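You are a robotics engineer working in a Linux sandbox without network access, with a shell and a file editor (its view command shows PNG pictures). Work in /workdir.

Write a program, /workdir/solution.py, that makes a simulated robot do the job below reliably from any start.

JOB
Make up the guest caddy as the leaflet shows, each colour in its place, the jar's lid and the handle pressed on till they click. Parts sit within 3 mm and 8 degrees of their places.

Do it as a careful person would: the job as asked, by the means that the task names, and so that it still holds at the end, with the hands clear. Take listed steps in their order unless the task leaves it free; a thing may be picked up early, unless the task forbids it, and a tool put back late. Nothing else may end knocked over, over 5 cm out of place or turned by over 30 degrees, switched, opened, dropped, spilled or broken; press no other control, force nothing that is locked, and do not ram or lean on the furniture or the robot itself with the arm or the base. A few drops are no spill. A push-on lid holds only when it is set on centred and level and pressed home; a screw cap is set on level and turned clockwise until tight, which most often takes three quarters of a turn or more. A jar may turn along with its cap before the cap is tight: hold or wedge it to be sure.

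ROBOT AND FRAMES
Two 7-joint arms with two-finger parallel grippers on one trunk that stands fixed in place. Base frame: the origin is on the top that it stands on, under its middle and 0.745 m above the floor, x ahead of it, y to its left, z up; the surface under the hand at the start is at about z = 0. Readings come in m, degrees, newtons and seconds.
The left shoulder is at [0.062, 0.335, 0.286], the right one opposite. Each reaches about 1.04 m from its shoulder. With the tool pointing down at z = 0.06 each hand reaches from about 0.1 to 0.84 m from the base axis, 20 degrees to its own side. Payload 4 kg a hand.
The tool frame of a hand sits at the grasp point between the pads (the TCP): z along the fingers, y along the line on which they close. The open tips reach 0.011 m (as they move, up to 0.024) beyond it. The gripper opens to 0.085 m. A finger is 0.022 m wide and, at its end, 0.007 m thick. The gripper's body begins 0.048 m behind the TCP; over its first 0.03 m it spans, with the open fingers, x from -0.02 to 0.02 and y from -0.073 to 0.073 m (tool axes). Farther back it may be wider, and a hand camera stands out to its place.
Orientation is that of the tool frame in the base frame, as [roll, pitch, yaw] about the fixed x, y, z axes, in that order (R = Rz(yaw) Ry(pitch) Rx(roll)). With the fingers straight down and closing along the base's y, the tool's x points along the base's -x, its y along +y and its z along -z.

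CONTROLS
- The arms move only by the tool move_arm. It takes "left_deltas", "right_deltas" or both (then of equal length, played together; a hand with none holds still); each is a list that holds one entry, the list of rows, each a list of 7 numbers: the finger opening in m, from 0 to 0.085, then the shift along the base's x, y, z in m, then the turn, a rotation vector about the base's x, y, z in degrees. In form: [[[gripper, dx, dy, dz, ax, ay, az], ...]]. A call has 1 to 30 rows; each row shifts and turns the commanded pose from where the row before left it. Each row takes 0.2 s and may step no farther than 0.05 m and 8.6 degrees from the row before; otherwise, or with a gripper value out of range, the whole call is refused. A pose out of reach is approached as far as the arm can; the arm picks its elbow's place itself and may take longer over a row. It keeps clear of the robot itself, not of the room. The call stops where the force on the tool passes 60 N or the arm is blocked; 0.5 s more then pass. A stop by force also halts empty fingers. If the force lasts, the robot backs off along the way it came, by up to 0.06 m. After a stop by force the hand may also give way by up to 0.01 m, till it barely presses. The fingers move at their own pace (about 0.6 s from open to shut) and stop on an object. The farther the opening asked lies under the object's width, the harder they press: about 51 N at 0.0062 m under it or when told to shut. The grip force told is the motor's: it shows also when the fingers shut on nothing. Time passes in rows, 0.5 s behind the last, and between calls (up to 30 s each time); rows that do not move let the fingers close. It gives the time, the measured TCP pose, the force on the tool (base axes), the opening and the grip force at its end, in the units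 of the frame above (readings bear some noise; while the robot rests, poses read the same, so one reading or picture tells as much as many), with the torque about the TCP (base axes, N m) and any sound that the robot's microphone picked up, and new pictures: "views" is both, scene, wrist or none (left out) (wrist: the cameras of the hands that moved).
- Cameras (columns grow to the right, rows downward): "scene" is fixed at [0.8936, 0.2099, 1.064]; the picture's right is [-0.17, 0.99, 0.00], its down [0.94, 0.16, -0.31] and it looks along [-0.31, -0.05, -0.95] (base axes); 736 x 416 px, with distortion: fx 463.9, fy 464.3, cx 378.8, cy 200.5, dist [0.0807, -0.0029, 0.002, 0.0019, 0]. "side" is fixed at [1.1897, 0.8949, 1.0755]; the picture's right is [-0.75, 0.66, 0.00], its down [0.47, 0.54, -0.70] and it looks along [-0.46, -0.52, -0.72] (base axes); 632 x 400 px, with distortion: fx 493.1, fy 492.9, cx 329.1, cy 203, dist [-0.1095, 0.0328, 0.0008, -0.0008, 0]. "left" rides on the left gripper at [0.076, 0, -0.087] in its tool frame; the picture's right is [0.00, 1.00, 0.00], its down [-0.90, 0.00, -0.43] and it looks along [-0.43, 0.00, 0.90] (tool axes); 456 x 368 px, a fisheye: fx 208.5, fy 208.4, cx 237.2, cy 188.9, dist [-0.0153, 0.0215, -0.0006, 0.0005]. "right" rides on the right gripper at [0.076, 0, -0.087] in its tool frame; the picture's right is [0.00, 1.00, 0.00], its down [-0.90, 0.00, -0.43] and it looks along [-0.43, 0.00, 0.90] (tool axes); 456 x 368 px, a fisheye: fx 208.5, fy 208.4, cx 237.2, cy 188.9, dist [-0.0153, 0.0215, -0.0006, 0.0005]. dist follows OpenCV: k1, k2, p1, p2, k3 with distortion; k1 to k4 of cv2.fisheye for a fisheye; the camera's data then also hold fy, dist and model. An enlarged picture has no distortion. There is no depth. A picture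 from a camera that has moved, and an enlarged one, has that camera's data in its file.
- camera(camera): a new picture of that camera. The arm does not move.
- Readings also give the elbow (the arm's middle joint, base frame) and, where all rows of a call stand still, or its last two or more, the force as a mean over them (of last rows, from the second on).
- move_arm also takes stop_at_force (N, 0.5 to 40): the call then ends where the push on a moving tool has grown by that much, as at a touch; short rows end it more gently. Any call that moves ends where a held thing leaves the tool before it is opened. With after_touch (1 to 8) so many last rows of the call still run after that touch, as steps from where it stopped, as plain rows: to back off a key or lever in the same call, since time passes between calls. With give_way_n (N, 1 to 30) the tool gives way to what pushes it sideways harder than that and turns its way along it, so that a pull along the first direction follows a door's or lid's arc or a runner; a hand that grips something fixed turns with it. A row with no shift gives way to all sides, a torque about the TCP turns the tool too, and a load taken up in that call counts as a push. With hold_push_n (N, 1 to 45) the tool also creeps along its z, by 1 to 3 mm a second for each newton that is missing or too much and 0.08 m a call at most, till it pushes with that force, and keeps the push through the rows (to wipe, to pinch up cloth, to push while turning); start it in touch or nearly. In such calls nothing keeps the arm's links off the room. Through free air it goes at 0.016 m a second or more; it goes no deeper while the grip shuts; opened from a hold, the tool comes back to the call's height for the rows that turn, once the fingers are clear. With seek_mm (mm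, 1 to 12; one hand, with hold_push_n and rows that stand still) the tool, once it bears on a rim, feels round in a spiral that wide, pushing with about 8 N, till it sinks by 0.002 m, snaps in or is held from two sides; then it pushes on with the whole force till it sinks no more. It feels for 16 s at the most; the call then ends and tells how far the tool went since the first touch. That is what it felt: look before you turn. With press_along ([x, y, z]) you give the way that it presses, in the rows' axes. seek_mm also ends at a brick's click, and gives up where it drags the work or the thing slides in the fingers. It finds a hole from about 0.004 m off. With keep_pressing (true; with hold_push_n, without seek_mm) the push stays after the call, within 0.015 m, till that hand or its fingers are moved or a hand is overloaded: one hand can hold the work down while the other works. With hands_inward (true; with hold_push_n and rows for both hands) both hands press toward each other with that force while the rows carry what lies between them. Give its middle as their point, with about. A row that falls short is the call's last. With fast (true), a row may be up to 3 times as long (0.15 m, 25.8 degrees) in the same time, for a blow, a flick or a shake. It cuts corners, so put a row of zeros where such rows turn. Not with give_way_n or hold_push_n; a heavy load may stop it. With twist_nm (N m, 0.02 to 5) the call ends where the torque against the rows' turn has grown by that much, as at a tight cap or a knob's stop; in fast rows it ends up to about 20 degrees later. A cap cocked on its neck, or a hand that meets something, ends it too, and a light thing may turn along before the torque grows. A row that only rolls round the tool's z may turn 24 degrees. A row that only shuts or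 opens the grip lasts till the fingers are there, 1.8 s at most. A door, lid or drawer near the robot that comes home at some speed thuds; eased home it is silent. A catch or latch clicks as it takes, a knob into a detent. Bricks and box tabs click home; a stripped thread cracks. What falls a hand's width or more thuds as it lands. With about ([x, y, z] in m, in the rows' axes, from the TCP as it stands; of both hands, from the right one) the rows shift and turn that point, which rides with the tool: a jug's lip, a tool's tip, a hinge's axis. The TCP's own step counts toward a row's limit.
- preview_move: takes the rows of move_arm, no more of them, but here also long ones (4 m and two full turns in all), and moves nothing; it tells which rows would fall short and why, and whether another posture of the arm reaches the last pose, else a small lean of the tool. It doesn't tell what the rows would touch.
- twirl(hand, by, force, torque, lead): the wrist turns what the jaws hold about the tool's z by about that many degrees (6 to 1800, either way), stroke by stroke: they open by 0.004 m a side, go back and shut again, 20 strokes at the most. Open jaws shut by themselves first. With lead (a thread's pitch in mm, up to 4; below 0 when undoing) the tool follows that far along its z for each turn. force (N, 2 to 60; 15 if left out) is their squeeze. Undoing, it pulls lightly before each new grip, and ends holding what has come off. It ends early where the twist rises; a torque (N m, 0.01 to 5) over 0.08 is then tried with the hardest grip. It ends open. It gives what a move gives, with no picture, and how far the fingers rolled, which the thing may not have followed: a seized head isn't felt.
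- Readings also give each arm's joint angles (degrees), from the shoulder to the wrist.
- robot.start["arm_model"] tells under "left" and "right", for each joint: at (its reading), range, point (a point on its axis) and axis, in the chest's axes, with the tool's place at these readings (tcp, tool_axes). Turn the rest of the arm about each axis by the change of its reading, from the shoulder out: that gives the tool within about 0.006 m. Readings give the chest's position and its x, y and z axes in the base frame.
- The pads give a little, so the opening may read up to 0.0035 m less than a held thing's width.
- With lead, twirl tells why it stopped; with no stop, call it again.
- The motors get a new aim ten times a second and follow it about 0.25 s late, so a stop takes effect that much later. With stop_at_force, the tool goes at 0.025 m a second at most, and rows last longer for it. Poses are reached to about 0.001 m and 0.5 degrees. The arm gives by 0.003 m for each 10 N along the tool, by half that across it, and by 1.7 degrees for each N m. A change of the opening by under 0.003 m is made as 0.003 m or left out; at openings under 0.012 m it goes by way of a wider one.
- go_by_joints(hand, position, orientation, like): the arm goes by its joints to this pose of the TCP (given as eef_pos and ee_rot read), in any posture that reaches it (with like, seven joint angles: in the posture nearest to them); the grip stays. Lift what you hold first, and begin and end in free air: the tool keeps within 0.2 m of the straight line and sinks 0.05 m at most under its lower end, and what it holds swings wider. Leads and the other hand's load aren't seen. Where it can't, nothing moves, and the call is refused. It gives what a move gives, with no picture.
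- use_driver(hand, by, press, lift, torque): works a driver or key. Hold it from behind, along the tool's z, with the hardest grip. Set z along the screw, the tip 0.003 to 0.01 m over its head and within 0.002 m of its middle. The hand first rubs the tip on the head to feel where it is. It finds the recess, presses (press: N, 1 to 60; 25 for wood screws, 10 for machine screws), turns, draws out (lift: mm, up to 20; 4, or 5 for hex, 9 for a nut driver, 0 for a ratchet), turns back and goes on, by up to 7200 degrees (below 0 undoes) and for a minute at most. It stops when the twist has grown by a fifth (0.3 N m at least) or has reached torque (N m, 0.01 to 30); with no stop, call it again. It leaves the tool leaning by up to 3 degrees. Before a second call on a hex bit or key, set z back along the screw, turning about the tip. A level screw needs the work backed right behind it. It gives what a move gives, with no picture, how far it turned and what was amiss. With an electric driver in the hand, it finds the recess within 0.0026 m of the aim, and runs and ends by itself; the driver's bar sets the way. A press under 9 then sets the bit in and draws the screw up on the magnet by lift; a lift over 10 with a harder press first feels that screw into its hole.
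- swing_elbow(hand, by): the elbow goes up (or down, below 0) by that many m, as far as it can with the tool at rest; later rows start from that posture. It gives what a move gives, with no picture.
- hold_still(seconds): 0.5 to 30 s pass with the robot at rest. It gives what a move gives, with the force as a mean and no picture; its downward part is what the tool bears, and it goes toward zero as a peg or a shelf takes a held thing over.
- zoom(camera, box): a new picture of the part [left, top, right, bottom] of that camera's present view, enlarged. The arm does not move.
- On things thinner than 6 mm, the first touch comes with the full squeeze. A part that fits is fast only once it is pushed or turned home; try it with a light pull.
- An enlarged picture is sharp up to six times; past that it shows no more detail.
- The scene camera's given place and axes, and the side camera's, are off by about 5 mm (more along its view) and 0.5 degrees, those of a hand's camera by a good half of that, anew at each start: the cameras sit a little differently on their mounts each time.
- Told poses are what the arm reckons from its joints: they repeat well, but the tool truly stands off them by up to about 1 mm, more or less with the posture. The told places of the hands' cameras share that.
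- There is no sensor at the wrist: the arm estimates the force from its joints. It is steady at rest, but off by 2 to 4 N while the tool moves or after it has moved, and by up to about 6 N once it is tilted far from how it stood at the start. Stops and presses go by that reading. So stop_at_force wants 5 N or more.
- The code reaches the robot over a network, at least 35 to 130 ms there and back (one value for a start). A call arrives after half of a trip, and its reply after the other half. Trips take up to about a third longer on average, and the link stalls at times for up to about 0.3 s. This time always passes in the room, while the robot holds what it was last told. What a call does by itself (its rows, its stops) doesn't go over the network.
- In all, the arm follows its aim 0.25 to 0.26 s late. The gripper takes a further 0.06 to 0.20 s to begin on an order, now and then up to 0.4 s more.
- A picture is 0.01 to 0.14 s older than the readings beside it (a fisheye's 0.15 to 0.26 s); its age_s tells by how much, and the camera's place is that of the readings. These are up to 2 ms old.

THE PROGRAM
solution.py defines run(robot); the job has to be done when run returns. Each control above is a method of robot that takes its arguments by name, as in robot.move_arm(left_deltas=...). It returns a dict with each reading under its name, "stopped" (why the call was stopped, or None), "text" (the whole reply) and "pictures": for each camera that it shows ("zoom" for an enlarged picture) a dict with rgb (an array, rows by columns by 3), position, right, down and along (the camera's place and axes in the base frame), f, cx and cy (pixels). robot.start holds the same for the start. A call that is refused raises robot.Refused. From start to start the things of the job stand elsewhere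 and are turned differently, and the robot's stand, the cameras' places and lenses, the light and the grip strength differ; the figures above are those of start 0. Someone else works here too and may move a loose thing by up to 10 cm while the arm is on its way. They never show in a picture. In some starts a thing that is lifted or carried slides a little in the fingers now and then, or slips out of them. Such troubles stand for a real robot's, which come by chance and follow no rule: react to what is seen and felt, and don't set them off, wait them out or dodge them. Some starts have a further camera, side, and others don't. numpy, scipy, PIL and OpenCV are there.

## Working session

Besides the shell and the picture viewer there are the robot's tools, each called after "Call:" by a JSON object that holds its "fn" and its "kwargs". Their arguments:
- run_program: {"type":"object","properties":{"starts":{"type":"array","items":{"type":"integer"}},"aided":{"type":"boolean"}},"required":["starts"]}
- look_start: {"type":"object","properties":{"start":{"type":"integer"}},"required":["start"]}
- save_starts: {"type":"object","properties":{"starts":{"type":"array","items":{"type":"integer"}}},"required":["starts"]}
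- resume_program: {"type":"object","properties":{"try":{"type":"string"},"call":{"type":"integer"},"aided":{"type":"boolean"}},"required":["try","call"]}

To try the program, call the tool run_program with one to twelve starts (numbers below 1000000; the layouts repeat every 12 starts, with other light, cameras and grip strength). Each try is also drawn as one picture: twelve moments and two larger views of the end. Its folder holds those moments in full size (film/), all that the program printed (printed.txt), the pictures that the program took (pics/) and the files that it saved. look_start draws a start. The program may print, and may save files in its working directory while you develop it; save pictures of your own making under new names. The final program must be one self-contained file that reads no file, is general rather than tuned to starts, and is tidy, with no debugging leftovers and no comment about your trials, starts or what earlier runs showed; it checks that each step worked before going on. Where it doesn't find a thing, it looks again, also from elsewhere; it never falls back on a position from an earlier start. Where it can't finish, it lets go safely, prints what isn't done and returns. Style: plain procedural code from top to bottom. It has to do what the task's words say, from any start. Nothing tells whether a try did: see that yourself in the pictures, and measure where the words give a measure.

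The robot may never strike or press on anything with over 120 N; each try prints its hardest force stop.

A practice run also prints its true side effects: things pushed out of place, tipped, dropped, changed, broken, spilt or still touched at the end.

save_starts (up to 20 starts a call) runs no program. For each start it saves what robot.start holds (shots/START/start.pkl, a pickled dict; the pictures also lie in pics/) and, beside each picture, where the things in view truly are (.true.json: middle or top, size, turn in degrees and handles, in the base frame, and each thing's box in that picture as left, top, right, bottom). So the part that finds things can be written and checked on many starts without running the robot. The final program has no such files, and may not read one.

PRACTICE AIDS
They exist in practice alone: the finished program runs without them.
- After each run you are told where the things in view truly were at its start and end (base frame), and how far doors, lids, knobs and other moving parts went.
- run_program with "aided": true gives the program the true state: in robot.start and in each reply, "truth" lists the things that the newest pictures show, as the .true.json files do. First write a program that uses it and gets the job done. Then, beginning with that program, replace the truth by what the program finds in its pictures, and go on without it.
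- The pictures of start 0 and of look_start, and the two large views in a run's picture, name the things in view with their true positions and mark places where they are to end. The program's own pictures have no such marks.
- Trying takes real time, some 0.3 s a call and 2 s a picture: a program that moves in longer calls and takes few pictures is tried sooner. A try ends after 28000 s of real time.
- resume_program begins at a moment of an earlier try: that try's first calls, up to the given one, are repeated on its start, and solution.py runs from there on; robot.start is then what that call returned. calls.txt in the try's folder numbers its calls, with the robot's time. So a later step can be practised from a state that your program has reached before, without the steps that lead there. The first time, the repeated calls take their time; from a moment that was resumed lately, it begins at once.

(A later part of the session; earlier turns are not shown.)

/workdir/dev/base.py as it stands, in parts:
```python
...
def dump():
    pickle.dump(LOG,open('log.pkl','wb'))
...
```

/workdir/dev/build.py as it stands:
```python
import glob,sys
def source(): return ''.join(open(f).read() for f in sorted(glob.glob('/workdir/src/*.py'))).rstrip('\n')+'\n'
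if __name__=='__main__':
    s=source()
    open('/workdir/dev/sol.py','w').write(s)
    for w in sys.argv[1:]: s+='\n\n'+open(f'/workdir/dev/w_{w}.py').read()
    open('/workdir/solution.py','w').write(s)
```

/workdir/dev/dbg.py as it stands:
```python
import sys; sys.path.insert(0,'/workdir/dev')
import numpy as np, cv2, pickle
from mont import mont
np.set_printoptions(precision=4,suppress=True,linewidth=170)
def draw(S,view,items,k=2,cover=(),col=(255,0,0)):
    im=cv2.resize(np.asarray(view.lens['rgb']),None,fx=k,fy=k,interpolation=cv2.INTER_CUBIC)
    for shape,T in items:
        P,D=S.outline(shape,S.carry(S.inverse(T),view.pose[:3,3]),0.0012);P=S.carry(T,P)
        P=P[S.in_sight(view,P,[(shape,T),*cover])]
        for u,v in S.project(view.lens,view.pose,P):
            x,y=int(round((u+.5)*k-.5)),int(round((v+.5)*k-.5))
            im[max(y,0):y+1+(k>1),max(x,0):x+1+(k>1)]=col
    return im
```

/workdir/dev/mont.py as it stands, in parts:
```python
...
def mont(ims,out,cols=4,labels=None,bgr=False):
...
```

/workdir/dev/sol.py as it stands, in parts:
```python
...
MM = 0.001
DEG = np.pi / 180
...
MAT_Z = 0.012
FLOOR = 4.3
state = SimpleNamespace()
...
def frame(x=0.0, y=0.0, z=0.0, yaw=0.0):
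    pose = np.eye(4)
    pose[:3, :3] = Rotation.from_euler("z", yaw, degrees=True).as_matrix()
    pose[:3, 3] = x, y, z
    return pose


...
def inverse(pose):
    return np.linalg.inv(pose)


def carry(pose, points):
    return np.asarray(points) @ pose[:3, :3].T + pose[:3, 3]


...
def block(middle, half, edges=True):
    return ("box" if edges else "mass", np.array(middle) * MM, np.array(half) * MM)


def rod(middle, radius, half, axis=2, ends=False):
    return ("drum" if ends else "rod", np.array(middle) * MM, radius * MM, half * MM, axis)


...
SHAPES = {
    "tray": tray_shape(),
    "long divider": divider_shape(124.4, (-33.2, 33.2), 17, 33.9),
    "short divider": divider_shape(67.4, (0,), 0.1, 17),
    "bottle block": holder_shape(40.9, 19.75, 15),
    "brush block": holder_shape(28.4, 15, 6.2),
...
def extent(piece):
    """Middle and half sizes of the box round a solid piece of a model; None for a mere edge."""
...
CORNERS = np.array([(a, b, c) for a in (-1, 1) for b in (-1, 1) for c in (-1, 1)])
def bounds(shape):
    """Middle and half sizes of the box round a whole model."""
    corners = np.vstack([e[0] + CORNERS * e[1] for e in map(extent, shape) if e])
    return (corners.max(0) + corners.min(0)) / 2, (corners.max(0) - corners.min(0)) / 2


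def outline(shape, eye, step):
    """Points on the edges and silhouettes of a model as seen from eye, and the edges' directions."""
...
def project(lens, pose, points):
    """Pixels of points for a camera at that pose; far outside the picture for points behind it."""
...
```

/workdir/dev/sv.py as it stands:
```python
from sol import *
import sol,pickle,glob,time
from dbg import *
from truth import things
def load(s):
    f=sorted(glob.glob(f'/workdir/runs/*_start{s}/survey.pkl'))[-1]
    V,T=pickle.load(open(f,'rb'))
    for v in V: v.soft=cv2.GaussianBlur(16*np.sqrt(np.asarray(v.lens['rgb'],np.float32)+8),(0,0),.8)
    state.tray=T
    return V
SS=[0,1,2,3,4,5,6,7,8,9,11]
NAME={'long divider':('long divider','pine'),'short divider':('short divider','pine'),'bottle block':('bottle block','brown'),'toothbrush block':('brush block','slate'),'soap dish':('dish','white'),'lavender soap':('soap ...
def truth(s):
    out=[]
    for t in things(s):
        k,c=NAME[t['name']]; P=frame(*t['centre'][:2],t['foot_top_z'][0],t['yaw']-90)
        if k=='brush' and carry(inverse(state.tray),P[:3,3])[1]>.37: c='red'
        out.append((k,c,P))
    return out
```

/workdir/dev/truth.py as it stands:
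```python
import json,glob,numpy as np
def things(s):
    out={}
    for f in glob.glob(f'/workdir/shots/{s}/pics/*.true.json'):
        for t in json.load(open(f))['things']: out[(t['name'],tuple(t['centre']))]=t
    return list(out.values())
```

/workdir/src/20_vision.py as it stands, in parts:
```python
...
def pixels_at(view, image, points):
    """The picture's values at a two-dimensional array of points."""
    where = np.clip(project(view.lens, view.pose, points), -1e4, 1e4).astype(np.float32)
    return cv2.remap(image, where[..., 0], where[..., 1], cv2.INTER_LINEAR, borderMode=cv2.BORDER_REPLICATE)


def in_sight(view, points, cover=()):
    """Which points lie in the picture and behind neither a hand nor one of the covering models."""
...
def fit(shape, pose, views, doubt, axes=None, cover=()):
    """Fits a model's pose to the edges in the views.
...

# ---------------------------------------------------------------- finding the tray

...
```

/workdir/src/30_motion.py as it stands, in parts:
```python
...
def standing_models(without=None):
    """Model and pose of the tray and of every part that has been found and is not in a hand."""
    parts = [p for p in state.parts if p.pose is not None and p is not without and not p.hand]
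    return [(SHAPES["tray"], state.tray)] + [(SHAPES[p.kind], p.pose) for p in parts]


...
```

```bash
cd /workdir; python3 - <<'EOF'
s=open('src/20_vision.py').read()
i=s.index('# ---------------------------------------------------------------- finding the tray')
tray=s[i:]
s=s[:i].rstrip('\n')+'\n'
open('src/20_vision.py','w').write(s)
tray=tray.replace('finding the tray','finding things').rstrip('\n')
open('src/25_find.py','w').write('\n\n'+tray+'''


# Colours as logarithms against the mat's: red over green, blue over green, brightness.
PAINTS = {
    "pine": (0.22, -0.24, 0.35), "bamboo": (0.33, -0.41, 0.32), "brown": (0.36, -0.16, -0.35),
    "slate": (0.06, 0.1, -0.4), "white": (0.09, 0.05, 0.65), "lavender": (0.24, 0.32, 0.7),
    "green": (-0.35, -0.31, 0), "yellow": (0.22, -0.68, 0.2), "blue": (-0.27, 0.42, 0),
    "pink": (0.48, 0.2, 0.35), "teal": (-0.55, 0.04, -0.2), "red": (0.9, -0.06, -0.25),
    "orange": (0.5, -0.58, 0.15), "mint": (-0.02, 0.0, 0.45),
}

# The piece of a model that carries its colour, where that is not the first one.
PAINTED = {"brush": rod((0, 0, 68), 4.9, 32), "soap": block((0, 0, 11), (19, 30, 9)),
           "bottle": rod((0, 0, 42), 12.5, 40)}


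def tints(soft):
    level = 2 * np.log(soft)
    return np.stack([level[..., 0] - level[..., 1], level[..., 2] - level[..., 1], level.mean(-1)], -1)


def note_mat_colour(view):
    points = carry(state.tray, [(x, y, 0) for x in (-0.1, -0.088, 0.088, 0.1) for y in np.linspace(-0.11, 0.11, 12)])
    points = points[in_sight(view, points, [(SHAPES["tray"], state.tray)])]
    if len(points):
        state.mat_tints.setdefault(view.camera, []).extend(tints(pixels_at(view, view.soft, points[None]))[0])


def likeness(view, points, colour):
    """How like that colour the view is at the points, from 0 to 1."""
    paint = np.array(PAINTS[colour])
    spread = 0.06 + 0.2 * np.hypot(*(paint[:2] - (0.08, 0.05)))
    tint = tints(pixels_at(view, view.soft, points)) - np.median(state.mat_tints[view.camera], 0)
    return np.exp(-0.5 * (((tint - paint) / (spread, spread, 0.4)) ** 2).sum(-1)).astype(np.float32)


def colour_match(part, pose, views, cover=()):
    middle, half = extent(PAINTED.get(part.kind, SHAPES[part.kind][0]))
    points = carry(pose, middle + np.random.default_rng(0).uniform(-0.7, 0.7, (150, 3)) * half)
    found = np.concatenate([likeness(view, points[None], part.colour)[0][in_sight(view, points, cover)]
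                            for view in views])
    return found.mean() if len(found) > 20 else 0.0


def ground_under(point):
    x, y, _ = carry(inverse(state.tray), point)
    if abs(x) < 0.065 and abs(y) < 0.122:
        return MAT_Z + FLOOR * MM
    return MAT_Z if -0.137 < x < 0.154 and abs(y) < 0.409 else 0.0


def lying(kind, attitude):
    """The pose of a model that rests in that attitude on the plane z = 0, its middle over the origin."""
    middle, half = bounds(SHAPES[kind])
    return frame(z=np.abs(attitude[2, :3]) @ half) @ attitude @ frame(*-middle)


def spot(part, views, around, radius, attitude, count):
    """The likeliest poses of a part: places whose whole column has its colour, unlike their border."""
    cell = 0.002
    rest = lying(part.kind, attitude)
    piece = PAINTED.get(part.kind, SHAPES[part.kind][0])
    middle, half = carry(rest, extent(piece)[0]), np.abs(rest[:3, :3]) @ extent(piece)[1]
    round_top = piece[0] != "box" and abs(rest[2, piece[4]]) > 0.9
    steps = np.arange(-radius - half.max(), radius + half.max(), cell)
    x, y = np.meshgrid(around[0] + steps, around[1] + steps, indexing="ij")
    column, seen = np.zeros(x.shape, np.float32), np.full(x.shape, 0.01, np.float32)
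    for view in views:
        for level in (-0.8, 0, 0.8):
            layer = np.stack([x, y, np.full_like(x, MAT_Z + middle[2] + level * half[2])], -1)
            coarse = layer[::4, ::4]
            sight = in_sight(view, coarse.reshape(-1, 3)).reshape(coarse.shape[:2]).astype(np.float32)
            if sight.any():
                sight = cv2.resize(sight, x.shape, interpolation=cv2.INTER_NEAREST)
                column += sight * likeness(view, layer, part.colour)
                seen += sight
    column /= seen
    size = int((np.hypot(*half[:2]) + 0.01) / cell)
    offsets = np.stack(np.meshgrid(*[np.arange(-size, size + 1) * cell] * 2, 0, indexing="ij"), -1)[:, :, 0]
    yaws = [0] if round_top else np.arange(0, 180, np.clip(0.3 / half[:2].max(), 3, 10))
    scores = []
    for yaw in yaws:
        local = np.abs(carry(frame(yaw=-yaw), offsets)[..., :2])
        outside = np.linalg.norm(local, axis=2) - half[0] if round_top else (local - half[:2]).max(2)
        inside, border = outside < 0, (outside > 0.001) & (outside < 0.008)
        scores.append(cv2.filter2D(column, -1, (inside / inside.sum() - 0.9 * border / border.sum()).astype(np.float32)))
    score, best_yaw = np.max(scores, 0), np.argmax(scores, 0)
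    for shape, pose in standing_models(part):
        if shape is not SHAPES["tray"]:
            local = carry(frame(*-bounds(shape)[0]) @ inverse(pose), np.stack([x, y, 0 * x + MAT_Z + middle[2]], -1))
            score[(np.abs(local) < bounds(shape)[1]).all(2)] = 0
    poses = []
    while len(poses) < count and score.max() > 0.04:
        at = np.unravel_index(score.argmax(), score.shape)
        place = frame(x[at], y[at], ground_under((x[at], y[at], 0)), yaws[best_yaw[at]])
        poses.append(place @ frame(*-middle[:2]) @ rest)
        score[np.hypot(x - x[at], y - y[at]) < max(0.015, 0.6 * half[:2].max())] = 0
    return poses


def judge(part, pose, views, doubt):
    """Fits a part to the views from a rough pose. Returns the pose and a mark from 0 to 1 for it."""
    cover = models_near(pose, part)
    pose, support = fit(SHAPES[part.kind], pose, views, doubt, cover=cover)
    return pose, support * min(1, colour_match(part, pose, views, cover) / 0.3)


def models_near(pose, without):
    return [model for model in standing_models(without) if np.linalg.norm(model[1][:2, 3] - pose[:2, 3]) < 0.2]
''')
EOF
python3 dev/build.py; cd dev; cat >> sv.py <<'EOF'
def setup(s):
    V=load(s); state.parts=[]; state.mat_tints={}
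    for v in V: note_mat_colour(v)
    return V
KINDS=[('long divider','pine'),('short divider','pine'),('bottle block','brown'),('brush block','slate'),('dish','white'),('soap','lavender'),('bottle','green'),('bottle','yellow'),('bottle','blue'),('bottle','pink'),('brush','teal'),('brush','red'),('carton','orange'),('carton','white'),('jar','mint'),('lid','bamboo'),('handle','bamboo')]
EOF
cat > t_spot.py <<'EOF'
from sv import *
import sys
for s in map(int,sys.argv[1:]):
    V=setup(s); TT=truth(s); views=[v for v in V if v.camera=='scene'][1:4]; items=[]
    t0=time.time(); print('start',s)
    for k,c in KINDS:
        part=SimpleNamespace(kind=k,colour=c,pose=None,hand=None); out=[]
        for P in spot(part,views,state.tray[:3,3],.48,np.eye(4),4):
            Q,m=judge(part,P,views,(8,8,3,0,0,0 if k in('bottle','jar','lid') else 8 if k!='brush' else 180))
            d=[np.linalg.norm((Q-T)[:3,3])*1e3 for a,b,T in TT if (a,b)==(k,c)]
            out.append(f"{m:.2f}"+(f"*{min(d):.1f}" if d and min(d)<15 else ''))
            if m>.5: items.append((SHAPES[k],Q))
        print(f' {k[:8]}/{c[:3]}',*out,end=' |')
    print(time.time()-t0)
    mont([draw(sol,v,items,1) for v in views],f'a{s}.png',3)
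EOF
python3 t_spot.py 1 2 9
```

```text
start 1
 long div/pin 0.96*1.9 0.71 0.74 0.01 | short di/pin 0.92 0.89 0.86 0.96*2.0 | bottle b/bro 0.62*13.3 0.30 0.43 0.36 | brush bl/sla 0.84*2.4 0.84*2.2 0.48*7.5 0.44 | dish/whi 1.00*2.6 0.55 0.00 0.29 | soap/lav 1.00*2.2 0.77*12.3 0.54 0.39*13.2 | bottle/gre 0.86*2.4 0.57*11.1 0.60*8.0 0.55*10.9 | bottle/yel 0.98*2.4 0.98*3.7 0.49 0.48 | bottle/blu 0.93*2.1 0.94*2.6 0.31 0.48 | bottle/pin 0.93*2.2 0.95*2.2 0.43*13.6 0.36 | brush/tea 0.77*1.2 0.66 0.61 0.45 | brush/red 0.89*1.9 0.65 0.80 0.50 | carton/ora 0.58 0.60 0.96*1.7 0.65 | carton/whi 0.00 0.76 0.43 0.99*0.7 | jar/min 0.51 0.45 0.54 0.33 | lid/bam 0.86 0.46 0.48 0.39 | handle/bam 0.95 0.60 0.69 0.40 |26.189862489700317
start 2
 long div/pin 0.94*1.9 0.46 0.53 0.65 | short di/pin 0.00 0.91 0.00 0.90 | bottle b/bro 0.49 0.52 0.57*13.4 0.52*12.6 | brush bl/sla 0.95*2.8 0.34 0.35 0.36 | dish/whi 0.94*1.1 0.49 0.21 0.38 | soap/lav 0.97*2.5 0.56*13.9 0.33 0.97*2.6 | bottle/gre 0.94*2.2 0.45 0.69*12.0 0.35 | bottle/yel 0.91*1.6 0.46 0.44 0.49 | bottle/blu 0.93*2.6 0.47 0.41 0.38 | bottle/pin 0.95*2.6 0.95*2.1 0.61 0.49 | brush/tea 0.72*6.5 0.78*11.8 0.53 0.16 | brush/red 0.88*0.8 0.60 0.83 0.14 | carton/ora 0.58 0.63 0.97*2.4 0.68 | carton/whi 0.99*2.2 0.99*2.5 0.54 0.53 | jar/min 0.35 0.30 0.46 0.41 | lid/bam 0.91 0.53 0.55 0.51 | handle/bam 0.93 0.50 0.58 0.50 |21.95206379890442
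start 9
 long div/pin 0.96*1.7 0.70 0.62 0.63 | short di/pin 0.87 0.86 0.92 0.96*0.5 | bottle b/bro 0.41 0.40 0.77 0.55 | brush bl/sla 0.45*12.4 0.98*2.3 0.55 0.46*12.5 | dish/whi 0.54 0.64*13.0 0.67 0.10 | soap/lav 0.99*1.3 0.99*1.9 0.85*8.0 0.25 | bottle/gre 0.95*0.9 0.39 0.94*2.5 0.30 | bottle/yel 0.93*3.3 0.39 0.61 0.42 | bottle/blu 0.70 0.50 0.26 0.00 | bottle/pin 0.94*1.0 0.42 0.44 0.95*2.0 | brush/tea 0.75*4.0 0.65*11.6 0.36 | brush/red 0.71*1.9 0.64*14.2 0.80 0.11 | carton/ora 0.99*3.1 0.57*12.1 0.42 0.66 | carton/whi 1.00*2.6 0.66*11.3 0.43 0.48 | jar/min 0.51 0.38 0.37 0.37 | lid/bam 0.90 0.42 0.44 0.53 | handle/bam 0.95 0.59 0.51 0.42 |19.9926917552948
```

```bash
cd /workdir; python3 - <<'EOF'
s=open('src/25_find.py').read()
i=s.index('def spot(part'); j=s.index('def judge(')
s=s[:i]+'''def seen_from_above(part, views, x, y, heights, top):
    """Maps over the grid x, y: how much of each column has the part's colour, and the edges at height top.

    An edge is a complex number: its strength, and twice the direction across it.
    """
    column, edges, seen = np.zeros(x.shape), np.zeros(x.shape, complex), np.full(x.shape, 0.01)
    for view in views:
        layer = np.stack([x, y, np.full_like(x, top)], -1)
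        coarse = layer[::4, ::4]
        sight = in_sight(view, coarse.reshape(-1, 3)).reshape(coarse.shape[:2]).astype(float)
        if sight.any():
            sight = cv2.resize(sight, x.shape, interpolation=cv2.INTER_NEAREST)
            dx, dy = np.gradient(pixels_at(view, view.soft, layer), axis=(0, 1))
            slope = ((dx + 1j * dy) ** 2).sum(2)
            edges += sight * slope / (np.abs(slope) + 40)
            column += sight * np.mean([likeness(view, layer + (0, 0, z - top), part.colour) for z in heights], 0)
            seen += sight
    return [image.astype(np.float32) for image in (column / seen, edges.real / seen, edges.imag / seen)]


def spot(part, views, around, radius, attitude, count):
    """The likeliest poses of a part in that attitude, by its colour and the outline of its top."""
    cell, shape = 0.002, SHAPES[part.kind]
    piece = PAINTED.get(part.kind, shape[0])
    rest = lying(part.kind, attitude)
    middle, half = carry(rest, extent(piece)[0]), np.abs(rest[:3, :3]) @ extent(piece)[1]
    rest = frame(*-middle[:2]) @ rest
    round_top = piece[0] != "box" and abs(rest[2, piece[4]]) > 0.9
    rim, along = outline(shape, carry(inverse(rest), (0, 0, 9)), cell)
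    rim, along = carry(rest, rim), along @ rest[:3, :3].T
    top = rim[np.abs(along[:, 2]) < 0.5, 2].max() if part.kind != "handle" else middle[2]
    keep = (np.abs(along[:, 2]) < 0.5) & (np.abs(rim[:, 2] - top) < 0.004)
    rim, along = rim[keep], along[keep]
    size = int((max(np.hypot(*half[:2]), np.hypot(*rim[:, :2].T).max()) + 0.01) / cell)
    steps = np.arange(-radius - size * cell, radius + size * cell, cell)
    x, y = np.meshgrid(around[0] + steps, around[1] + steps, indexing="ij")
    ground = MAT_Z if np.allclose(attitude, np.eye(4)) else MAT_Z / 2
    column, *edges = seen_from_above(part, views, x, y, ground + middle[2] + half[2] * np.array([-0.7, 0, 0.8]),
                                     ground + top)
    offsets = np.stack(np.meshgrid(*[np.arange(-size, size + 1) * cell] * 2, 0, indexing="ij"), -1)[:, :, 0]
    yaws = [0] if round_top else np.arange(0, 360, 2.5 if size > 30 else 6)
    yaws = yaws if part.kind in ("bottle", "brush") else yaws[:(len(yaws) + 1) // 2]
    score, best_yaw = np.zeros(x.shape, np.float32), np.zeros(x.shape)
    for yaw in yaws:
        local = np.abs(carry(frame(yaw=-yaw), offsets)[..., :2])
        outside = np.linalg.norm(local, axis=2) - half[0] if round_top else (local - half[:2]).max(2)
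        inside, border = [cv2.filter2D(column, -1, mask / mask.sum())
                          for mask in (outside < 0, (outside > 0.001) & (outside < 0.008))]
        pattern = np.zeros(outside.shape, complex)
        cells = np.rint(carry(frame(yaw=yaw), rim)[:, :2] / cell + size).astype(int)
        np.add.at(pattern, tuple(cells.T), -((along[:, 0] + 1j * along[:, 1]) * np.exp(1j * yaw * DEG)) ** 2 / len(rim))
        outline_match = cv2.filter2D(edges[0], -1, pattern.real) + cv2.filter2D(edges[1], -1, pattern.imag)
        now = np.sqrt(np.maximum(inside, 0)) * (outline_match + 0.5 * (inside - border))
        best_yaw[now > score], score = yaw, np.maximum(score, now)
    grid = np.stack([x, y, np.full_like(x, MAT_Z + 0.01)], -1)
    for other, pose in standing_models(part):
        local = carry(frame(*-bounds(other)[0]) @ inverse(pose), grid)
        score[(np.abs(local) < bounds(other)[1]).all(2)] = 0
    poses = []
    while len(poses) < count and score.max() > 0.05:
        at = np.unravel_index(score.argmax(), score.shape)
        poses.append(frame(x[at], y[at], ground_under((x[at], y[at], 0)), best_yaw[at]) @ rest); state.sc.append(score[at])
        score[np.hypot(x - x[at], y - y[at]) < max(0.02, 0.7 * half[:2].max())] = 0
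    return poses


'''+s[j:]
s=s.replace('''PAINTED = {"brush": rod((0, 0, 68), 4.9, 32), "soap": block((0, 0, 11), (19, 30, 9)),
           "bottle": rod((0, 0, 42), 12.5, 40)}''','''PAINTED = {"brush": rod((0, 0, 68), 4.9, 32), "soap": block((0, 0, 11), (19, 30, 9)),
           "bottle": rod((0, 0, 42), 12.5, 40)}''')
open('src/25_find.py','w').write(s)
s=open('dev/t_spot.py').read()
s=s.replace("out=[]\n","out=[]; state.sc=[]\n").replace('out.append(f"{m:.2f}"','out.append(f"{state.sc[len(out)]*100:.0f}:{m*100:.0f}"').replace("np.eye(4),4)","np.eye(4),3)")
open('dev/t_spot.py','w').write(s)
EOF
python3 dev/build.py; cd dev; python3 t_spot.py 1 2 9
```

```text
start 1
 long div/pin 85:97*1.9 54:58 53:58 | short di/pin 91:96*2.0 86:97*1.3 84:88 | bottle b/bro 70:93*1.8 59:95*0.9 22:44 | brush bl/sla 81:95*2.4 32:42 26:40*13.3 | dish/whi 106:100*2.5 53:45 50:54 | soap/lav 91:99*2.2 32:73*12.8 28:45 | bottle/gre 89:86*2.4 23:43 18:52 | bottle/yel 66:99*2.8 26:61*14.6 23:37 | bottle/blu 67:94*2.2 33:48 17:32 | bottle/pin 84:95*2.2 23:60 19:46 | brush/tea 50:86*2.2 7:10 7:58 | brush/red 58:91*2.1 9:70 9:42 | carton/ora 81:96*1.6 44:60 27:49 | carton/whi 96:99*0.7 69:64 66:66 | jar/min 37:52 36:32 35:53 | lid/bam 94:86 41:40 31:52 | handle/bam 98:95 67:48 60:47 |39.077869176864624
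start 2
 long div/pin 81:95*2.0 42:0 41:14 | short di/pin 84:95*1.2 82:91 81:90 | bottle b/bro 70:91*0.9 55:80*1.2 30:48 | brush bl/sla 89:94*2.2 33:52 30:33 | dish/whi 84:94*0.8 43:64 42:44 | soap/lav 39:97*2.4 12:59*13.3 11:3 | bottle/gre 69:93*2.2 21:16 14:59 | bottle/yel 60:92*1.7 25:60 25:29 | bottle/blu 60:93*2.3 21:51 17:45 | bottle/pin 77:95*2.4 26:58 20:57 | brush/tea 15:80*5.9 13:51 7:7 | brush/red 21:79*1.2 9:24 9:11 | carton/ora 63:98*2.5 28:40 27:44 | carton/whi 101:100*2.4 59:52 55:65 | jar/min 38:42 37:87 32:40 | lid/bam 96:91 53:55 38:55 | handle/bam 79:94 65:56 56:45 |41.04363703727722
start 9
 long div/pin 89:95*1.7 53:63 52:64 | short di/pin 98:96*0.5 90:92 88:88 | bottle b/bro 70:96*0.6 49:70*2.3 24:54 | brush bl/sla 81:98*0.8 35:58 30:53 | dish/whi 96:99*0.7 48:46 37:23 | soap/lav 80:99*1.3 30:83*11.1 29:73*8.3 | bottle/gre 65:94*1.5 35:59 21:36 | bottle/yel 60:93*3.3 27:72 25:13 | bottle/blu 23:10 20:35 19:64 | bottle/pin 57:95*1.2 30:66 29:42 | brush/tea 35:75*3.8 7:65 7:12 | brush/red 37:65*3.9 10:0 9:10 | carton/ora 94:99*3.1 39:41 37:54 | carton/whi 113:100*2.7 67:90 63:59 | jar/min 41:48 37:86 33:41 | lid/bam 122:91 31:44 29:76 | handle/bam 107:95 72:72 65:59 |40.459372758865356
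```

```bash
cd /workdir/dev; cat > t_jar.py <<'EOF'
from sv import *
ims=[]
for s in (1,2,9,4):
    V=setup(s); views=[v for v in V if v.camera=='scene'][1:4]
    part=SimpleNamespace(kind='jar',colour='mint',pose=None,hand=None); state.sc=[]
    R=[judge(part,P,views,(8,8,3,0,0,0)) for P in spot(part,views,carry(state.tray,(0,.3,0)),.15,np.eye(4),12)]
    Q,m=max(R,key=lambda r:r[1]); print(s,m,carry(inverse(state.tray),Q[:3,3]))
    for v in (views[2],V[1]):
        c=project(v.lens,v.pose,carry(Q,(0,0,.03))).astype(int)
        im=draw(sol,v,[(SHAPES['jar'],Q)],3); ims.append(im[max(0,c[1]*3-170):c[1]*3+170,max(0,c[0]*3-170):c[0]*3+170])
        for z in(.005,.03,.055):
            p=carry(Q,np.random.uniform(-1,1,(1,200,3))*(.016,.016,.002)+(0,0,z)); t=tints(pixels_at(v,v.soft,p))[0]-np.median(state.mat_tints[v.camera],0)
            print('  ',v.camera,z,np.percentile(t,[15,50,85],0).round(2).tolist())
mont(ims,'a.png',4)
EOF
python3 t_jar.py
```

```text
1 0.8949880668257757 [-0.0234  0.2773  0.0002]
   scene 0.005 [[-0.09, -0.07, 0.06], [-0.08, -0.05, 0.22], [0.06, 0.02, 0.4]]
   scene 0.03 [[-0.08, -0.05, 0.14], [0.09, 0.02, 0.3], [0.1, 0.04, 0.46]]
   scene 0.055 [[0.09, 0.02, 0.19], [0.1, 0.04, 0.33], [0.11, 0.05, 0.48]]
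   left 0.005 [[-0.07, -0.05, 0.14], [0.06, 0.02, 0.25], [0.1, 0.03, 0.38]]
   left 0.03 [[0.03, 0.01, 0.12], [0.1, 0.03, 0.24], [0.1, 0.04, 0.38]]
   left 0.055 [[0.09, 0.01, 0.08], [0.1, 0.02, 0.19], [0.11, 0.04, 0.32]]
2 0.8781038374717833 [-0.0091  0.3258  0.0002]
   scene 0.005 [[-0.06, -0.05, 0.12], [0.06, 0.04, 0.24], [0.09, 0.05, 0.38]]
   scene 0.03 [[0.07, 0.04, 0.15], [0.08, 0.05, 0.28], [0.09, 0.05, 0.39]]
   scene 0.055 [[0.08, 0.04, 0.17], [0.09, 0.05, 0.27], [0.09, 0.05, 0.36]]
   left 0.005 [[0.05, 0.03, 0.32], [0.09, 0.04, 0.46], [0.09, 0.05, 0.57]]
   left 0.03 [[0.08, 0.04, 0.34], [0.09, 0.05, 0.48], [0.09, 0.05, 0.58]]
   left 0.055 [[0.08, 0.04, 0.34], [0.09, 0.05, 0.48], [0.1, 0.05, 0.58]]
9 0.8382352941176471 [-0.0034  0.2366  0.0003]
   scene 0.005 [[-0.06, -0.04, 0.11], [0.08, 0.01, 0.34], [0.1, 0.04, 0.51]]
   scene 0.03 [[0.0, -0.01, 0.01], [0.09, 0.03, 0.31], [0.11, 0.04, 0.54]]
   scene 0.055 [[0.09, 0.01, -0.01], [0.1, 0.03, 0.27], [0.11, 0.05, 0.48]]
   left 0.005 [[-0.07, -0.04, 0.31], [0.03, 0.01, 0.42], [0.09, 0.02, 0.59]]
   left 0.03 [[-0.01, -0.0, 0.33], [0.08, 0.02, 0.5], [0.09, 0.04, 0.64]]
   left 0.055 [[0.07, 0.02, 0.31], [0.08, 0.03, 0.46], [0.1, 0.05, 0.6]]
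4 0.9251781472684085 [0.0039 0.2781 0.0006]
   scene 0.005 [[-0.1, -0.05, 0.16], [-0.09, -0.04, 0.27], [0.01, 0.01, 0.49]]
   scene 0.03 [[-0.1, -0.03, 0.15], [0.07, 0.01, 0.33], [0.11, 0.04, 0.62]]
   scene 0.055 [[0.07, 0.01, 0.04], [0.09, 0.04, 0.35], [0.12, 0.05, 0.61]]
   left 0.005 [[-0.06, -0.01, 0.38], [0.07, 0.04, 0.54], [0.09, 0.05, 0.64]]
   left 0.03 [[0.04, 0.02, 0.4], [0.08, 0.04, 0.52], [0.09, 0.05, 0.64]]
   left 0.055 [[0.07, 0.04, 0.41], [0.09, 0.04, 0.52], [0.1, 0.05, 0.63]]
```

View /workdir/dev/a.png

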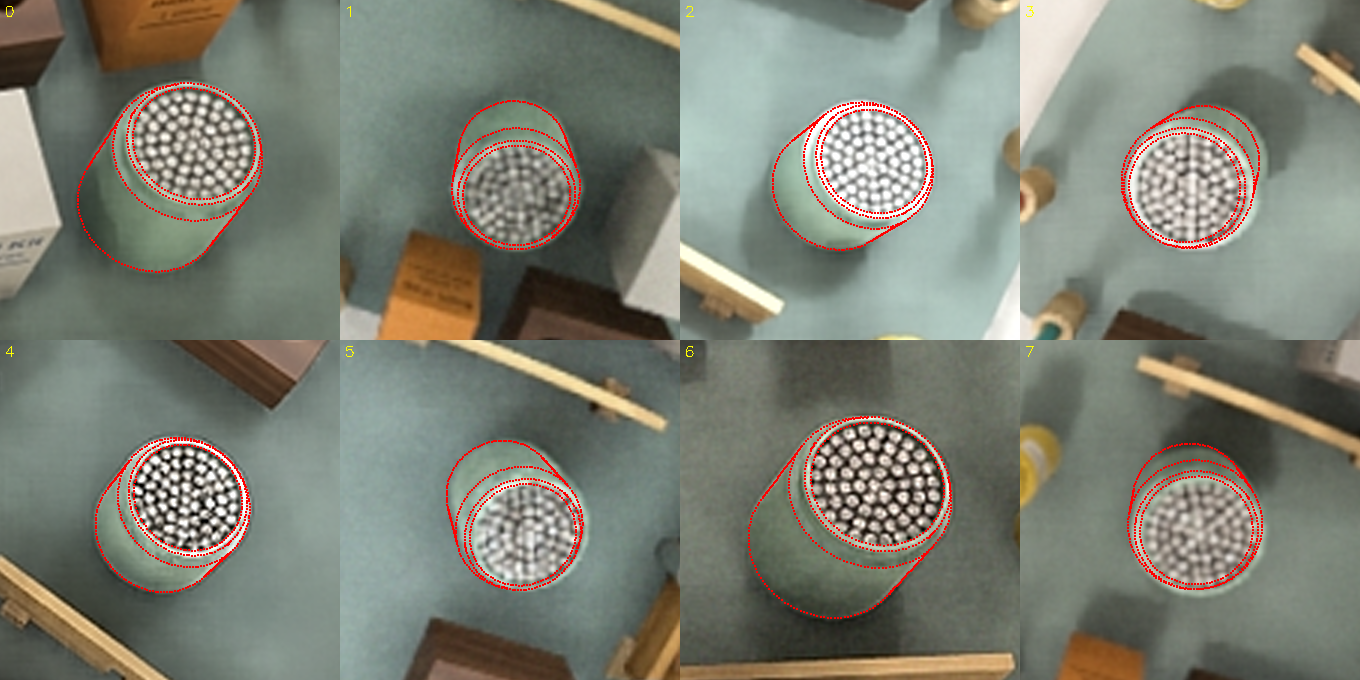

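```bash
cd /workdir; python3 - <<'EOF'
s=open('src/25_find.py').read()
s=s.replace('"mint": (-0.02, 0.0, 0.45)','"speckled": (0.09, 0.04, 0.35)')
s=s.replace('''"bottle": rod((0, 0, 42), 12.5, 40)}''','''"bottle": rod((0, 0, 42), 12.5, 40), "jar": rod((0, 0, 55), 22, 2)}''')
s=s.replace('''    return np.exp(-0.5 * (((tint - paint) / (spread, spread, 0.4)) ** 2).sum(-1)).astype(np.float32)
''','''    alike = np.exp(-0.5 * (((tint - paint) / (spread, spread, 0.4)) ** 2).sum(-1))
    if colour == "speckled":
        nearby = [pixels_at(view, view.soft, points + step)[..., 1] for step in CORNERS * (1.5 * MM, 1.5 * MM, 0.5 * MM)]
        alike *= np.minimum(np.std(nearby, 0) / 4, 1)
    return alike
''')
s=s.replace('''def spot(part, views, around, radius, attitude, count):
    """The likeliest poses of a part in that attitude, by its colour and the outline of its top."""
''','''def spot(part, views, low, high, attitude, count):
    """The likeliest poses of a part in that attitude, by its colour and the outline of its top.

    low and high are the corners of the patch to search, in the tray's frame.
    """
''')
s=s.replace('''    steps = np.arange(-radius - size * cell, radius + size * cell, cell)
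    x, y = np.meshgrid(around[0] + steps, around[1] + steps, indexing="ij")
''','''    x, y = np.meshgrid(*[np.arange(a - half.max(), b + half.max(), cell) for a, b in zip(low, high)], indexing="ij")
    grid = carry(state.tray, np.stack([x, y, 0 * x - MAT_Z], -1))
''')
s=s.replace("seen_from_above(part, views, x, y, ground","seen_from_above(part, views, grid, ground")
s=s.replace('''def seen_from_above(part, views, x, y, heights, top):
    """Maps over the grid x, y: how''','''def seen_from_above(part, views, grid, heights, top):
    """Maps over the grid: how''')
s=s.replace('''    column, edges, seen = np.zeros(x.shape), np.zeros(x.shape, complex), np.full(x.shape, 0.01)
    for view in views:
        layer = np.stack([x, y, np.full_like(x, top)], -1)
''','''    size = grid.shape[:2]
    column, edges, seen = np.zeros(size), np.zeros(size, complex), np.full(size, 0.01)
    for view in views:
        layer = grid + (0, 0, top)
''').replace("cv2.resize(sight, x.shape,","cv2.resize(sight, size[::-1],")
s=s.replace('''    grid = np.stack([x, y, np.full_like(x, MAT_Z + 0.01)], -1)
''','')
s=s.replace('''inverse(pose), grid)
        score[(np.abs(local) < bounds(other)[1]).all(2)] = 0''','''inverse(pose), grid + (0, 0, MAT_Z + 0.01))
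        score[(np.abs(local) < bounds(other)[1] + 0.004).all(2)] = 0''')
s=s.replace("frame(x[at], y[at], ground_under((x[at], y[at], 0)), best_yaw[at]) @ rest","state.tray @ frame(x[at], y[at], ground_under(grid[at]) - MAT_Z, best_yaw[at]) @ rest")
s=s.replace("mask / mask.sum())","np.float32(mask / mask.sum()))").replace("pattern = np.zeros(outside.shape, complex)","pattern = np.zeros(outside.shape, np.complex64)")
open('src/25_find.py','w').write(s)
EOF
python3 dev/build.py; cd dev; sed -i "s/('jar','mint')/('jar','speckled')/; s/KINDS=\[('long divider','pine'),('short divider','pine'),/KINDS=[('handle','bamboo'),('long divider','pine'),('short divider','pine'),('short divider','pine'),('bottle block','brown'),/; s/,('handle','bamboo')\]/]/" sv.py
cat > t_spot.py <<'EOF'
from sv import *
import sys
cv2.setNumThreads(1)
for s in map(int,sys.argv[1:]):
    V=setup(s); TT=truth(s); views=[v for v in V if v.camera=='scene'][1:4]; items=[]
    t0=time.time(); print('start',s,end=': ')
    for k,c in KINDS:
        part=SimpleNamespace(kind=k,colour=c,pose=None,hand=None); out=[]; state.sc=[]
        R=[judge(part,P,views,(6,6,2,0,0,0 if k in('bottle','jar','lid') else 6 if k!='brush' else 180)) for P in spot(part,views,(-.25,-.48),(.2,.48),np.eye(4),3)]
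        o=np.argsort([-r[1] for r in R]); Q,m=R[o[0]]
        d=[np.linalg.norm((Q-T)[:3,3])*1e3 for a,b,T in TT if (a,b)==(k,c)]
        oth=max([r[1] for r in R if np.linalg.norm((r[0]-Q)[:3,3])>.015]+[0])
        if m<.85 or o[0] or (d and min(d)>4) or (oth>.7 and k not in('short divider','bottle block')): print(f"{k[:9]}/{c[:3]} #{o[0]} {m:.2f}v{oth:.2f} {min(d) if d else -1:.0f}mm",end=' | ')
        if m>.6: items.append((SHAPES[k],Q)); part.pose=Q; state.parts.append(part)
    print(round(time.time()-t0),flush=True)
    pickle.dump(state.parts,open(f'parts{s}.pkl','wb'))
    mont([draw(sol,v,items,1) for v in views],f'a{s}.png',3)
EOF
export OMP_NUM_THREADS=1 OPENBLAS_NUM_THREADS=1; python3 t_spot.py 0 1 2 3 4 5 > o1.txt & python3 t_spot.py 6 7 8 9 11 > o2.txt; wait; cat o1.txt o2.txt
```

```text
start 0: bottle bl/bro #0 0.67v0.55 3mm | bottle/yel #0 0.93v0.41 4mm | brush/tea #0 0.78v0.15 3mm | brush/red #0 0.76v0.49 4mm | lid/bam #0 0.85v0.03 -1mm | 27
start 1: bottle bl/bro #1 0.94v0.93 1mm | brush/tea #0 0.49v0.48 4mm | brush/red #0 0.81v0.77 4mm | 26
start 2: short div/pin #1 0.98v0.96 2mm | brush/tea #0 0.75v0.11 2mm | brush/red #0 0.75v0.00 2mm | 26
start 3: short div/pin #1 0.97v0.96 2mm | brush/red #0 0.82v0.80 2mm | carton/ora #0 1.00v0.71 2mm | 26
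start 4: bottle bl/bro #0 0.76v0.42 2mm | brush/tea #0 0.82v0.58 4mm | brush/red #0 0.80v0.71 3mm | lid/bam #0 0.84v0.68 -1mm | 25
start 5: short div/pin #1 0.98v0.95 2mm | bottle bl/bro #1 0.95v0.93 1mm | brush/red #0 0.80v0.11 4mm | lid/bam #0 0.82v0.32 -1mm | 25
start 6: handle/bam #0 0.91v0.73 -1mm | soap/lav #0 0.83v0.58 1mm | brush/tea #0 0.40v0.12 5mm | brush/red #0 0.97v0.30 5mm | carton/ora #0 1.00v0.74 2mm | jar/spe #0 0.90v0.76 -1mm | 26
start 7: brush/tea #0 0.78v0.60 1mm | brush/red #0 0.83v0.82 2mm | lid/bam #0 0.88v0.85 -1mm | 26
start 8: bottle bl/bro #1 0.99v0.96 2mm | soap/lav #0 0.78v0.55 4mm | bottle/blu #0 0.94v0.57 15mm | brush/tea #0 0.79v0.52 5mm | brush/red #0 0.78v0.71 4mm | lid/bam #0 0.94v0.86 -1mm | 26
start 9: short div/pin #1 0.97v0.96 2mm | bottle bl/bro #0 0.71v0.68 2mm | bottle/yel #0 0.93v0.73 3mm | bottle/blu #2 0.61v0.34 41mm | brush/tea #0 0.76v0.35 4mm | brush/red #0 0.66v0.10 4mm | jar/spe #0 0.84v0.79 -1mm | lid/bam #0 0.90v0.76 -1mm | 26
start 11: short div/pin #1 0.98v0.92 3mm | bottle bl/bro #2 0.65v0.65 117mm | bottle/blu #0 0.94v0.71 1mm | bottle/pin #0 0.99v0.74 2mm | brush/tea #0 0.71v0.57 2mm | brush/red #0 0.72v0.14 3mm | carton/ora #0 0.99v0.73 3mm | 26
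```

```bash
cd /workdir/dev; python3 -c "
import cv2,numpy as np
a=cv2.imread('a11.png');b=cv2.imread('a8.png')
cv2.imwrite('a.png',np.vstack([np.hstack([a[:,:736],a[:,1472:]]),np.hstack([b[:,:736],b[:,1472:]])]))"; python3 -c "
from truth import *
print([t for t in things(8) if 'wash' in t['name']])"
```

```text
[{'name': 'travel body wash bottle', 'centre': [0.408, -0.153, 0.054], 'size': [0.027, 0.027, 0.084], 'yaw': 125.0, 'tilt': 0, 'foot_top_z': [0.012, 0.096]}]
```

View /workdir/dev/a.png

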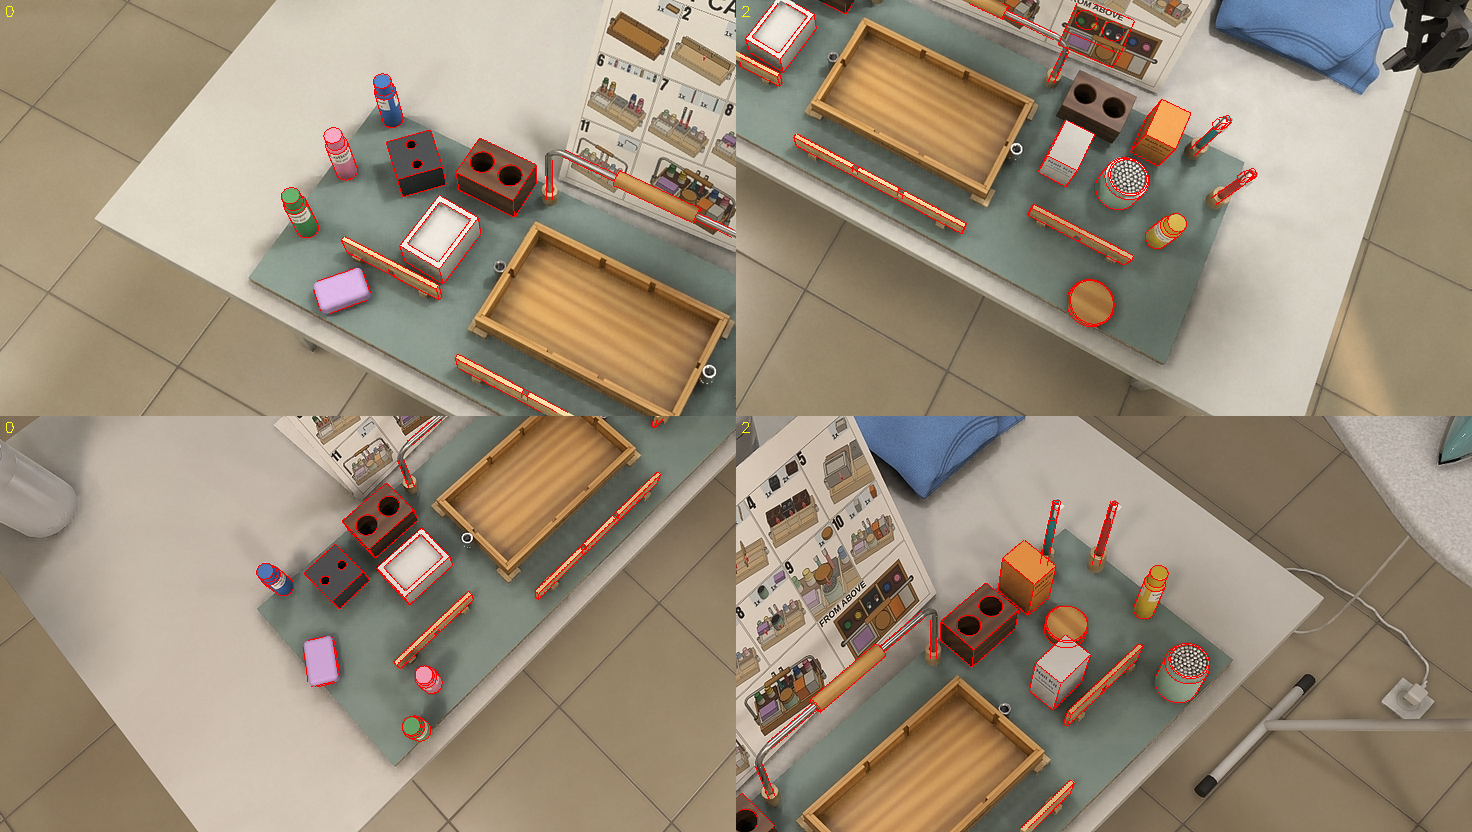

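```bash
cd /workdir/dev; cat > t_leaf.py <<'EOF'
from sv import *
ims=[]
for s in SS:
    V=setup(s); row=[]
    v=[v for v in V if v.camera=='scene'][0]
    y,x=np.meshgrid(np.arange(-.3,.3,.002),np.arange(-.3,-.05,.002))
    for v in (V[-1],):
        im=pixels_at(v,v.lens['rgb'],carry(state.tray,np.stack([x,y,0*x-.012],-1))); im=cv2.resize(im,None,fx=2,fy=2)
        for xx in(-.14,-.16,-.18,-.2,-.22): im[int((xx+.3)*1000),::4]=(255,0,0)
        for yy in(-.2,0,.2): im[::4,int((yy+.3)*1000)]=(255,0,0)
        ims.append(im)
mont(ims,'a.png',3,SS)
EOF
python3 t_leaf.py
```

```text
(no output)
```

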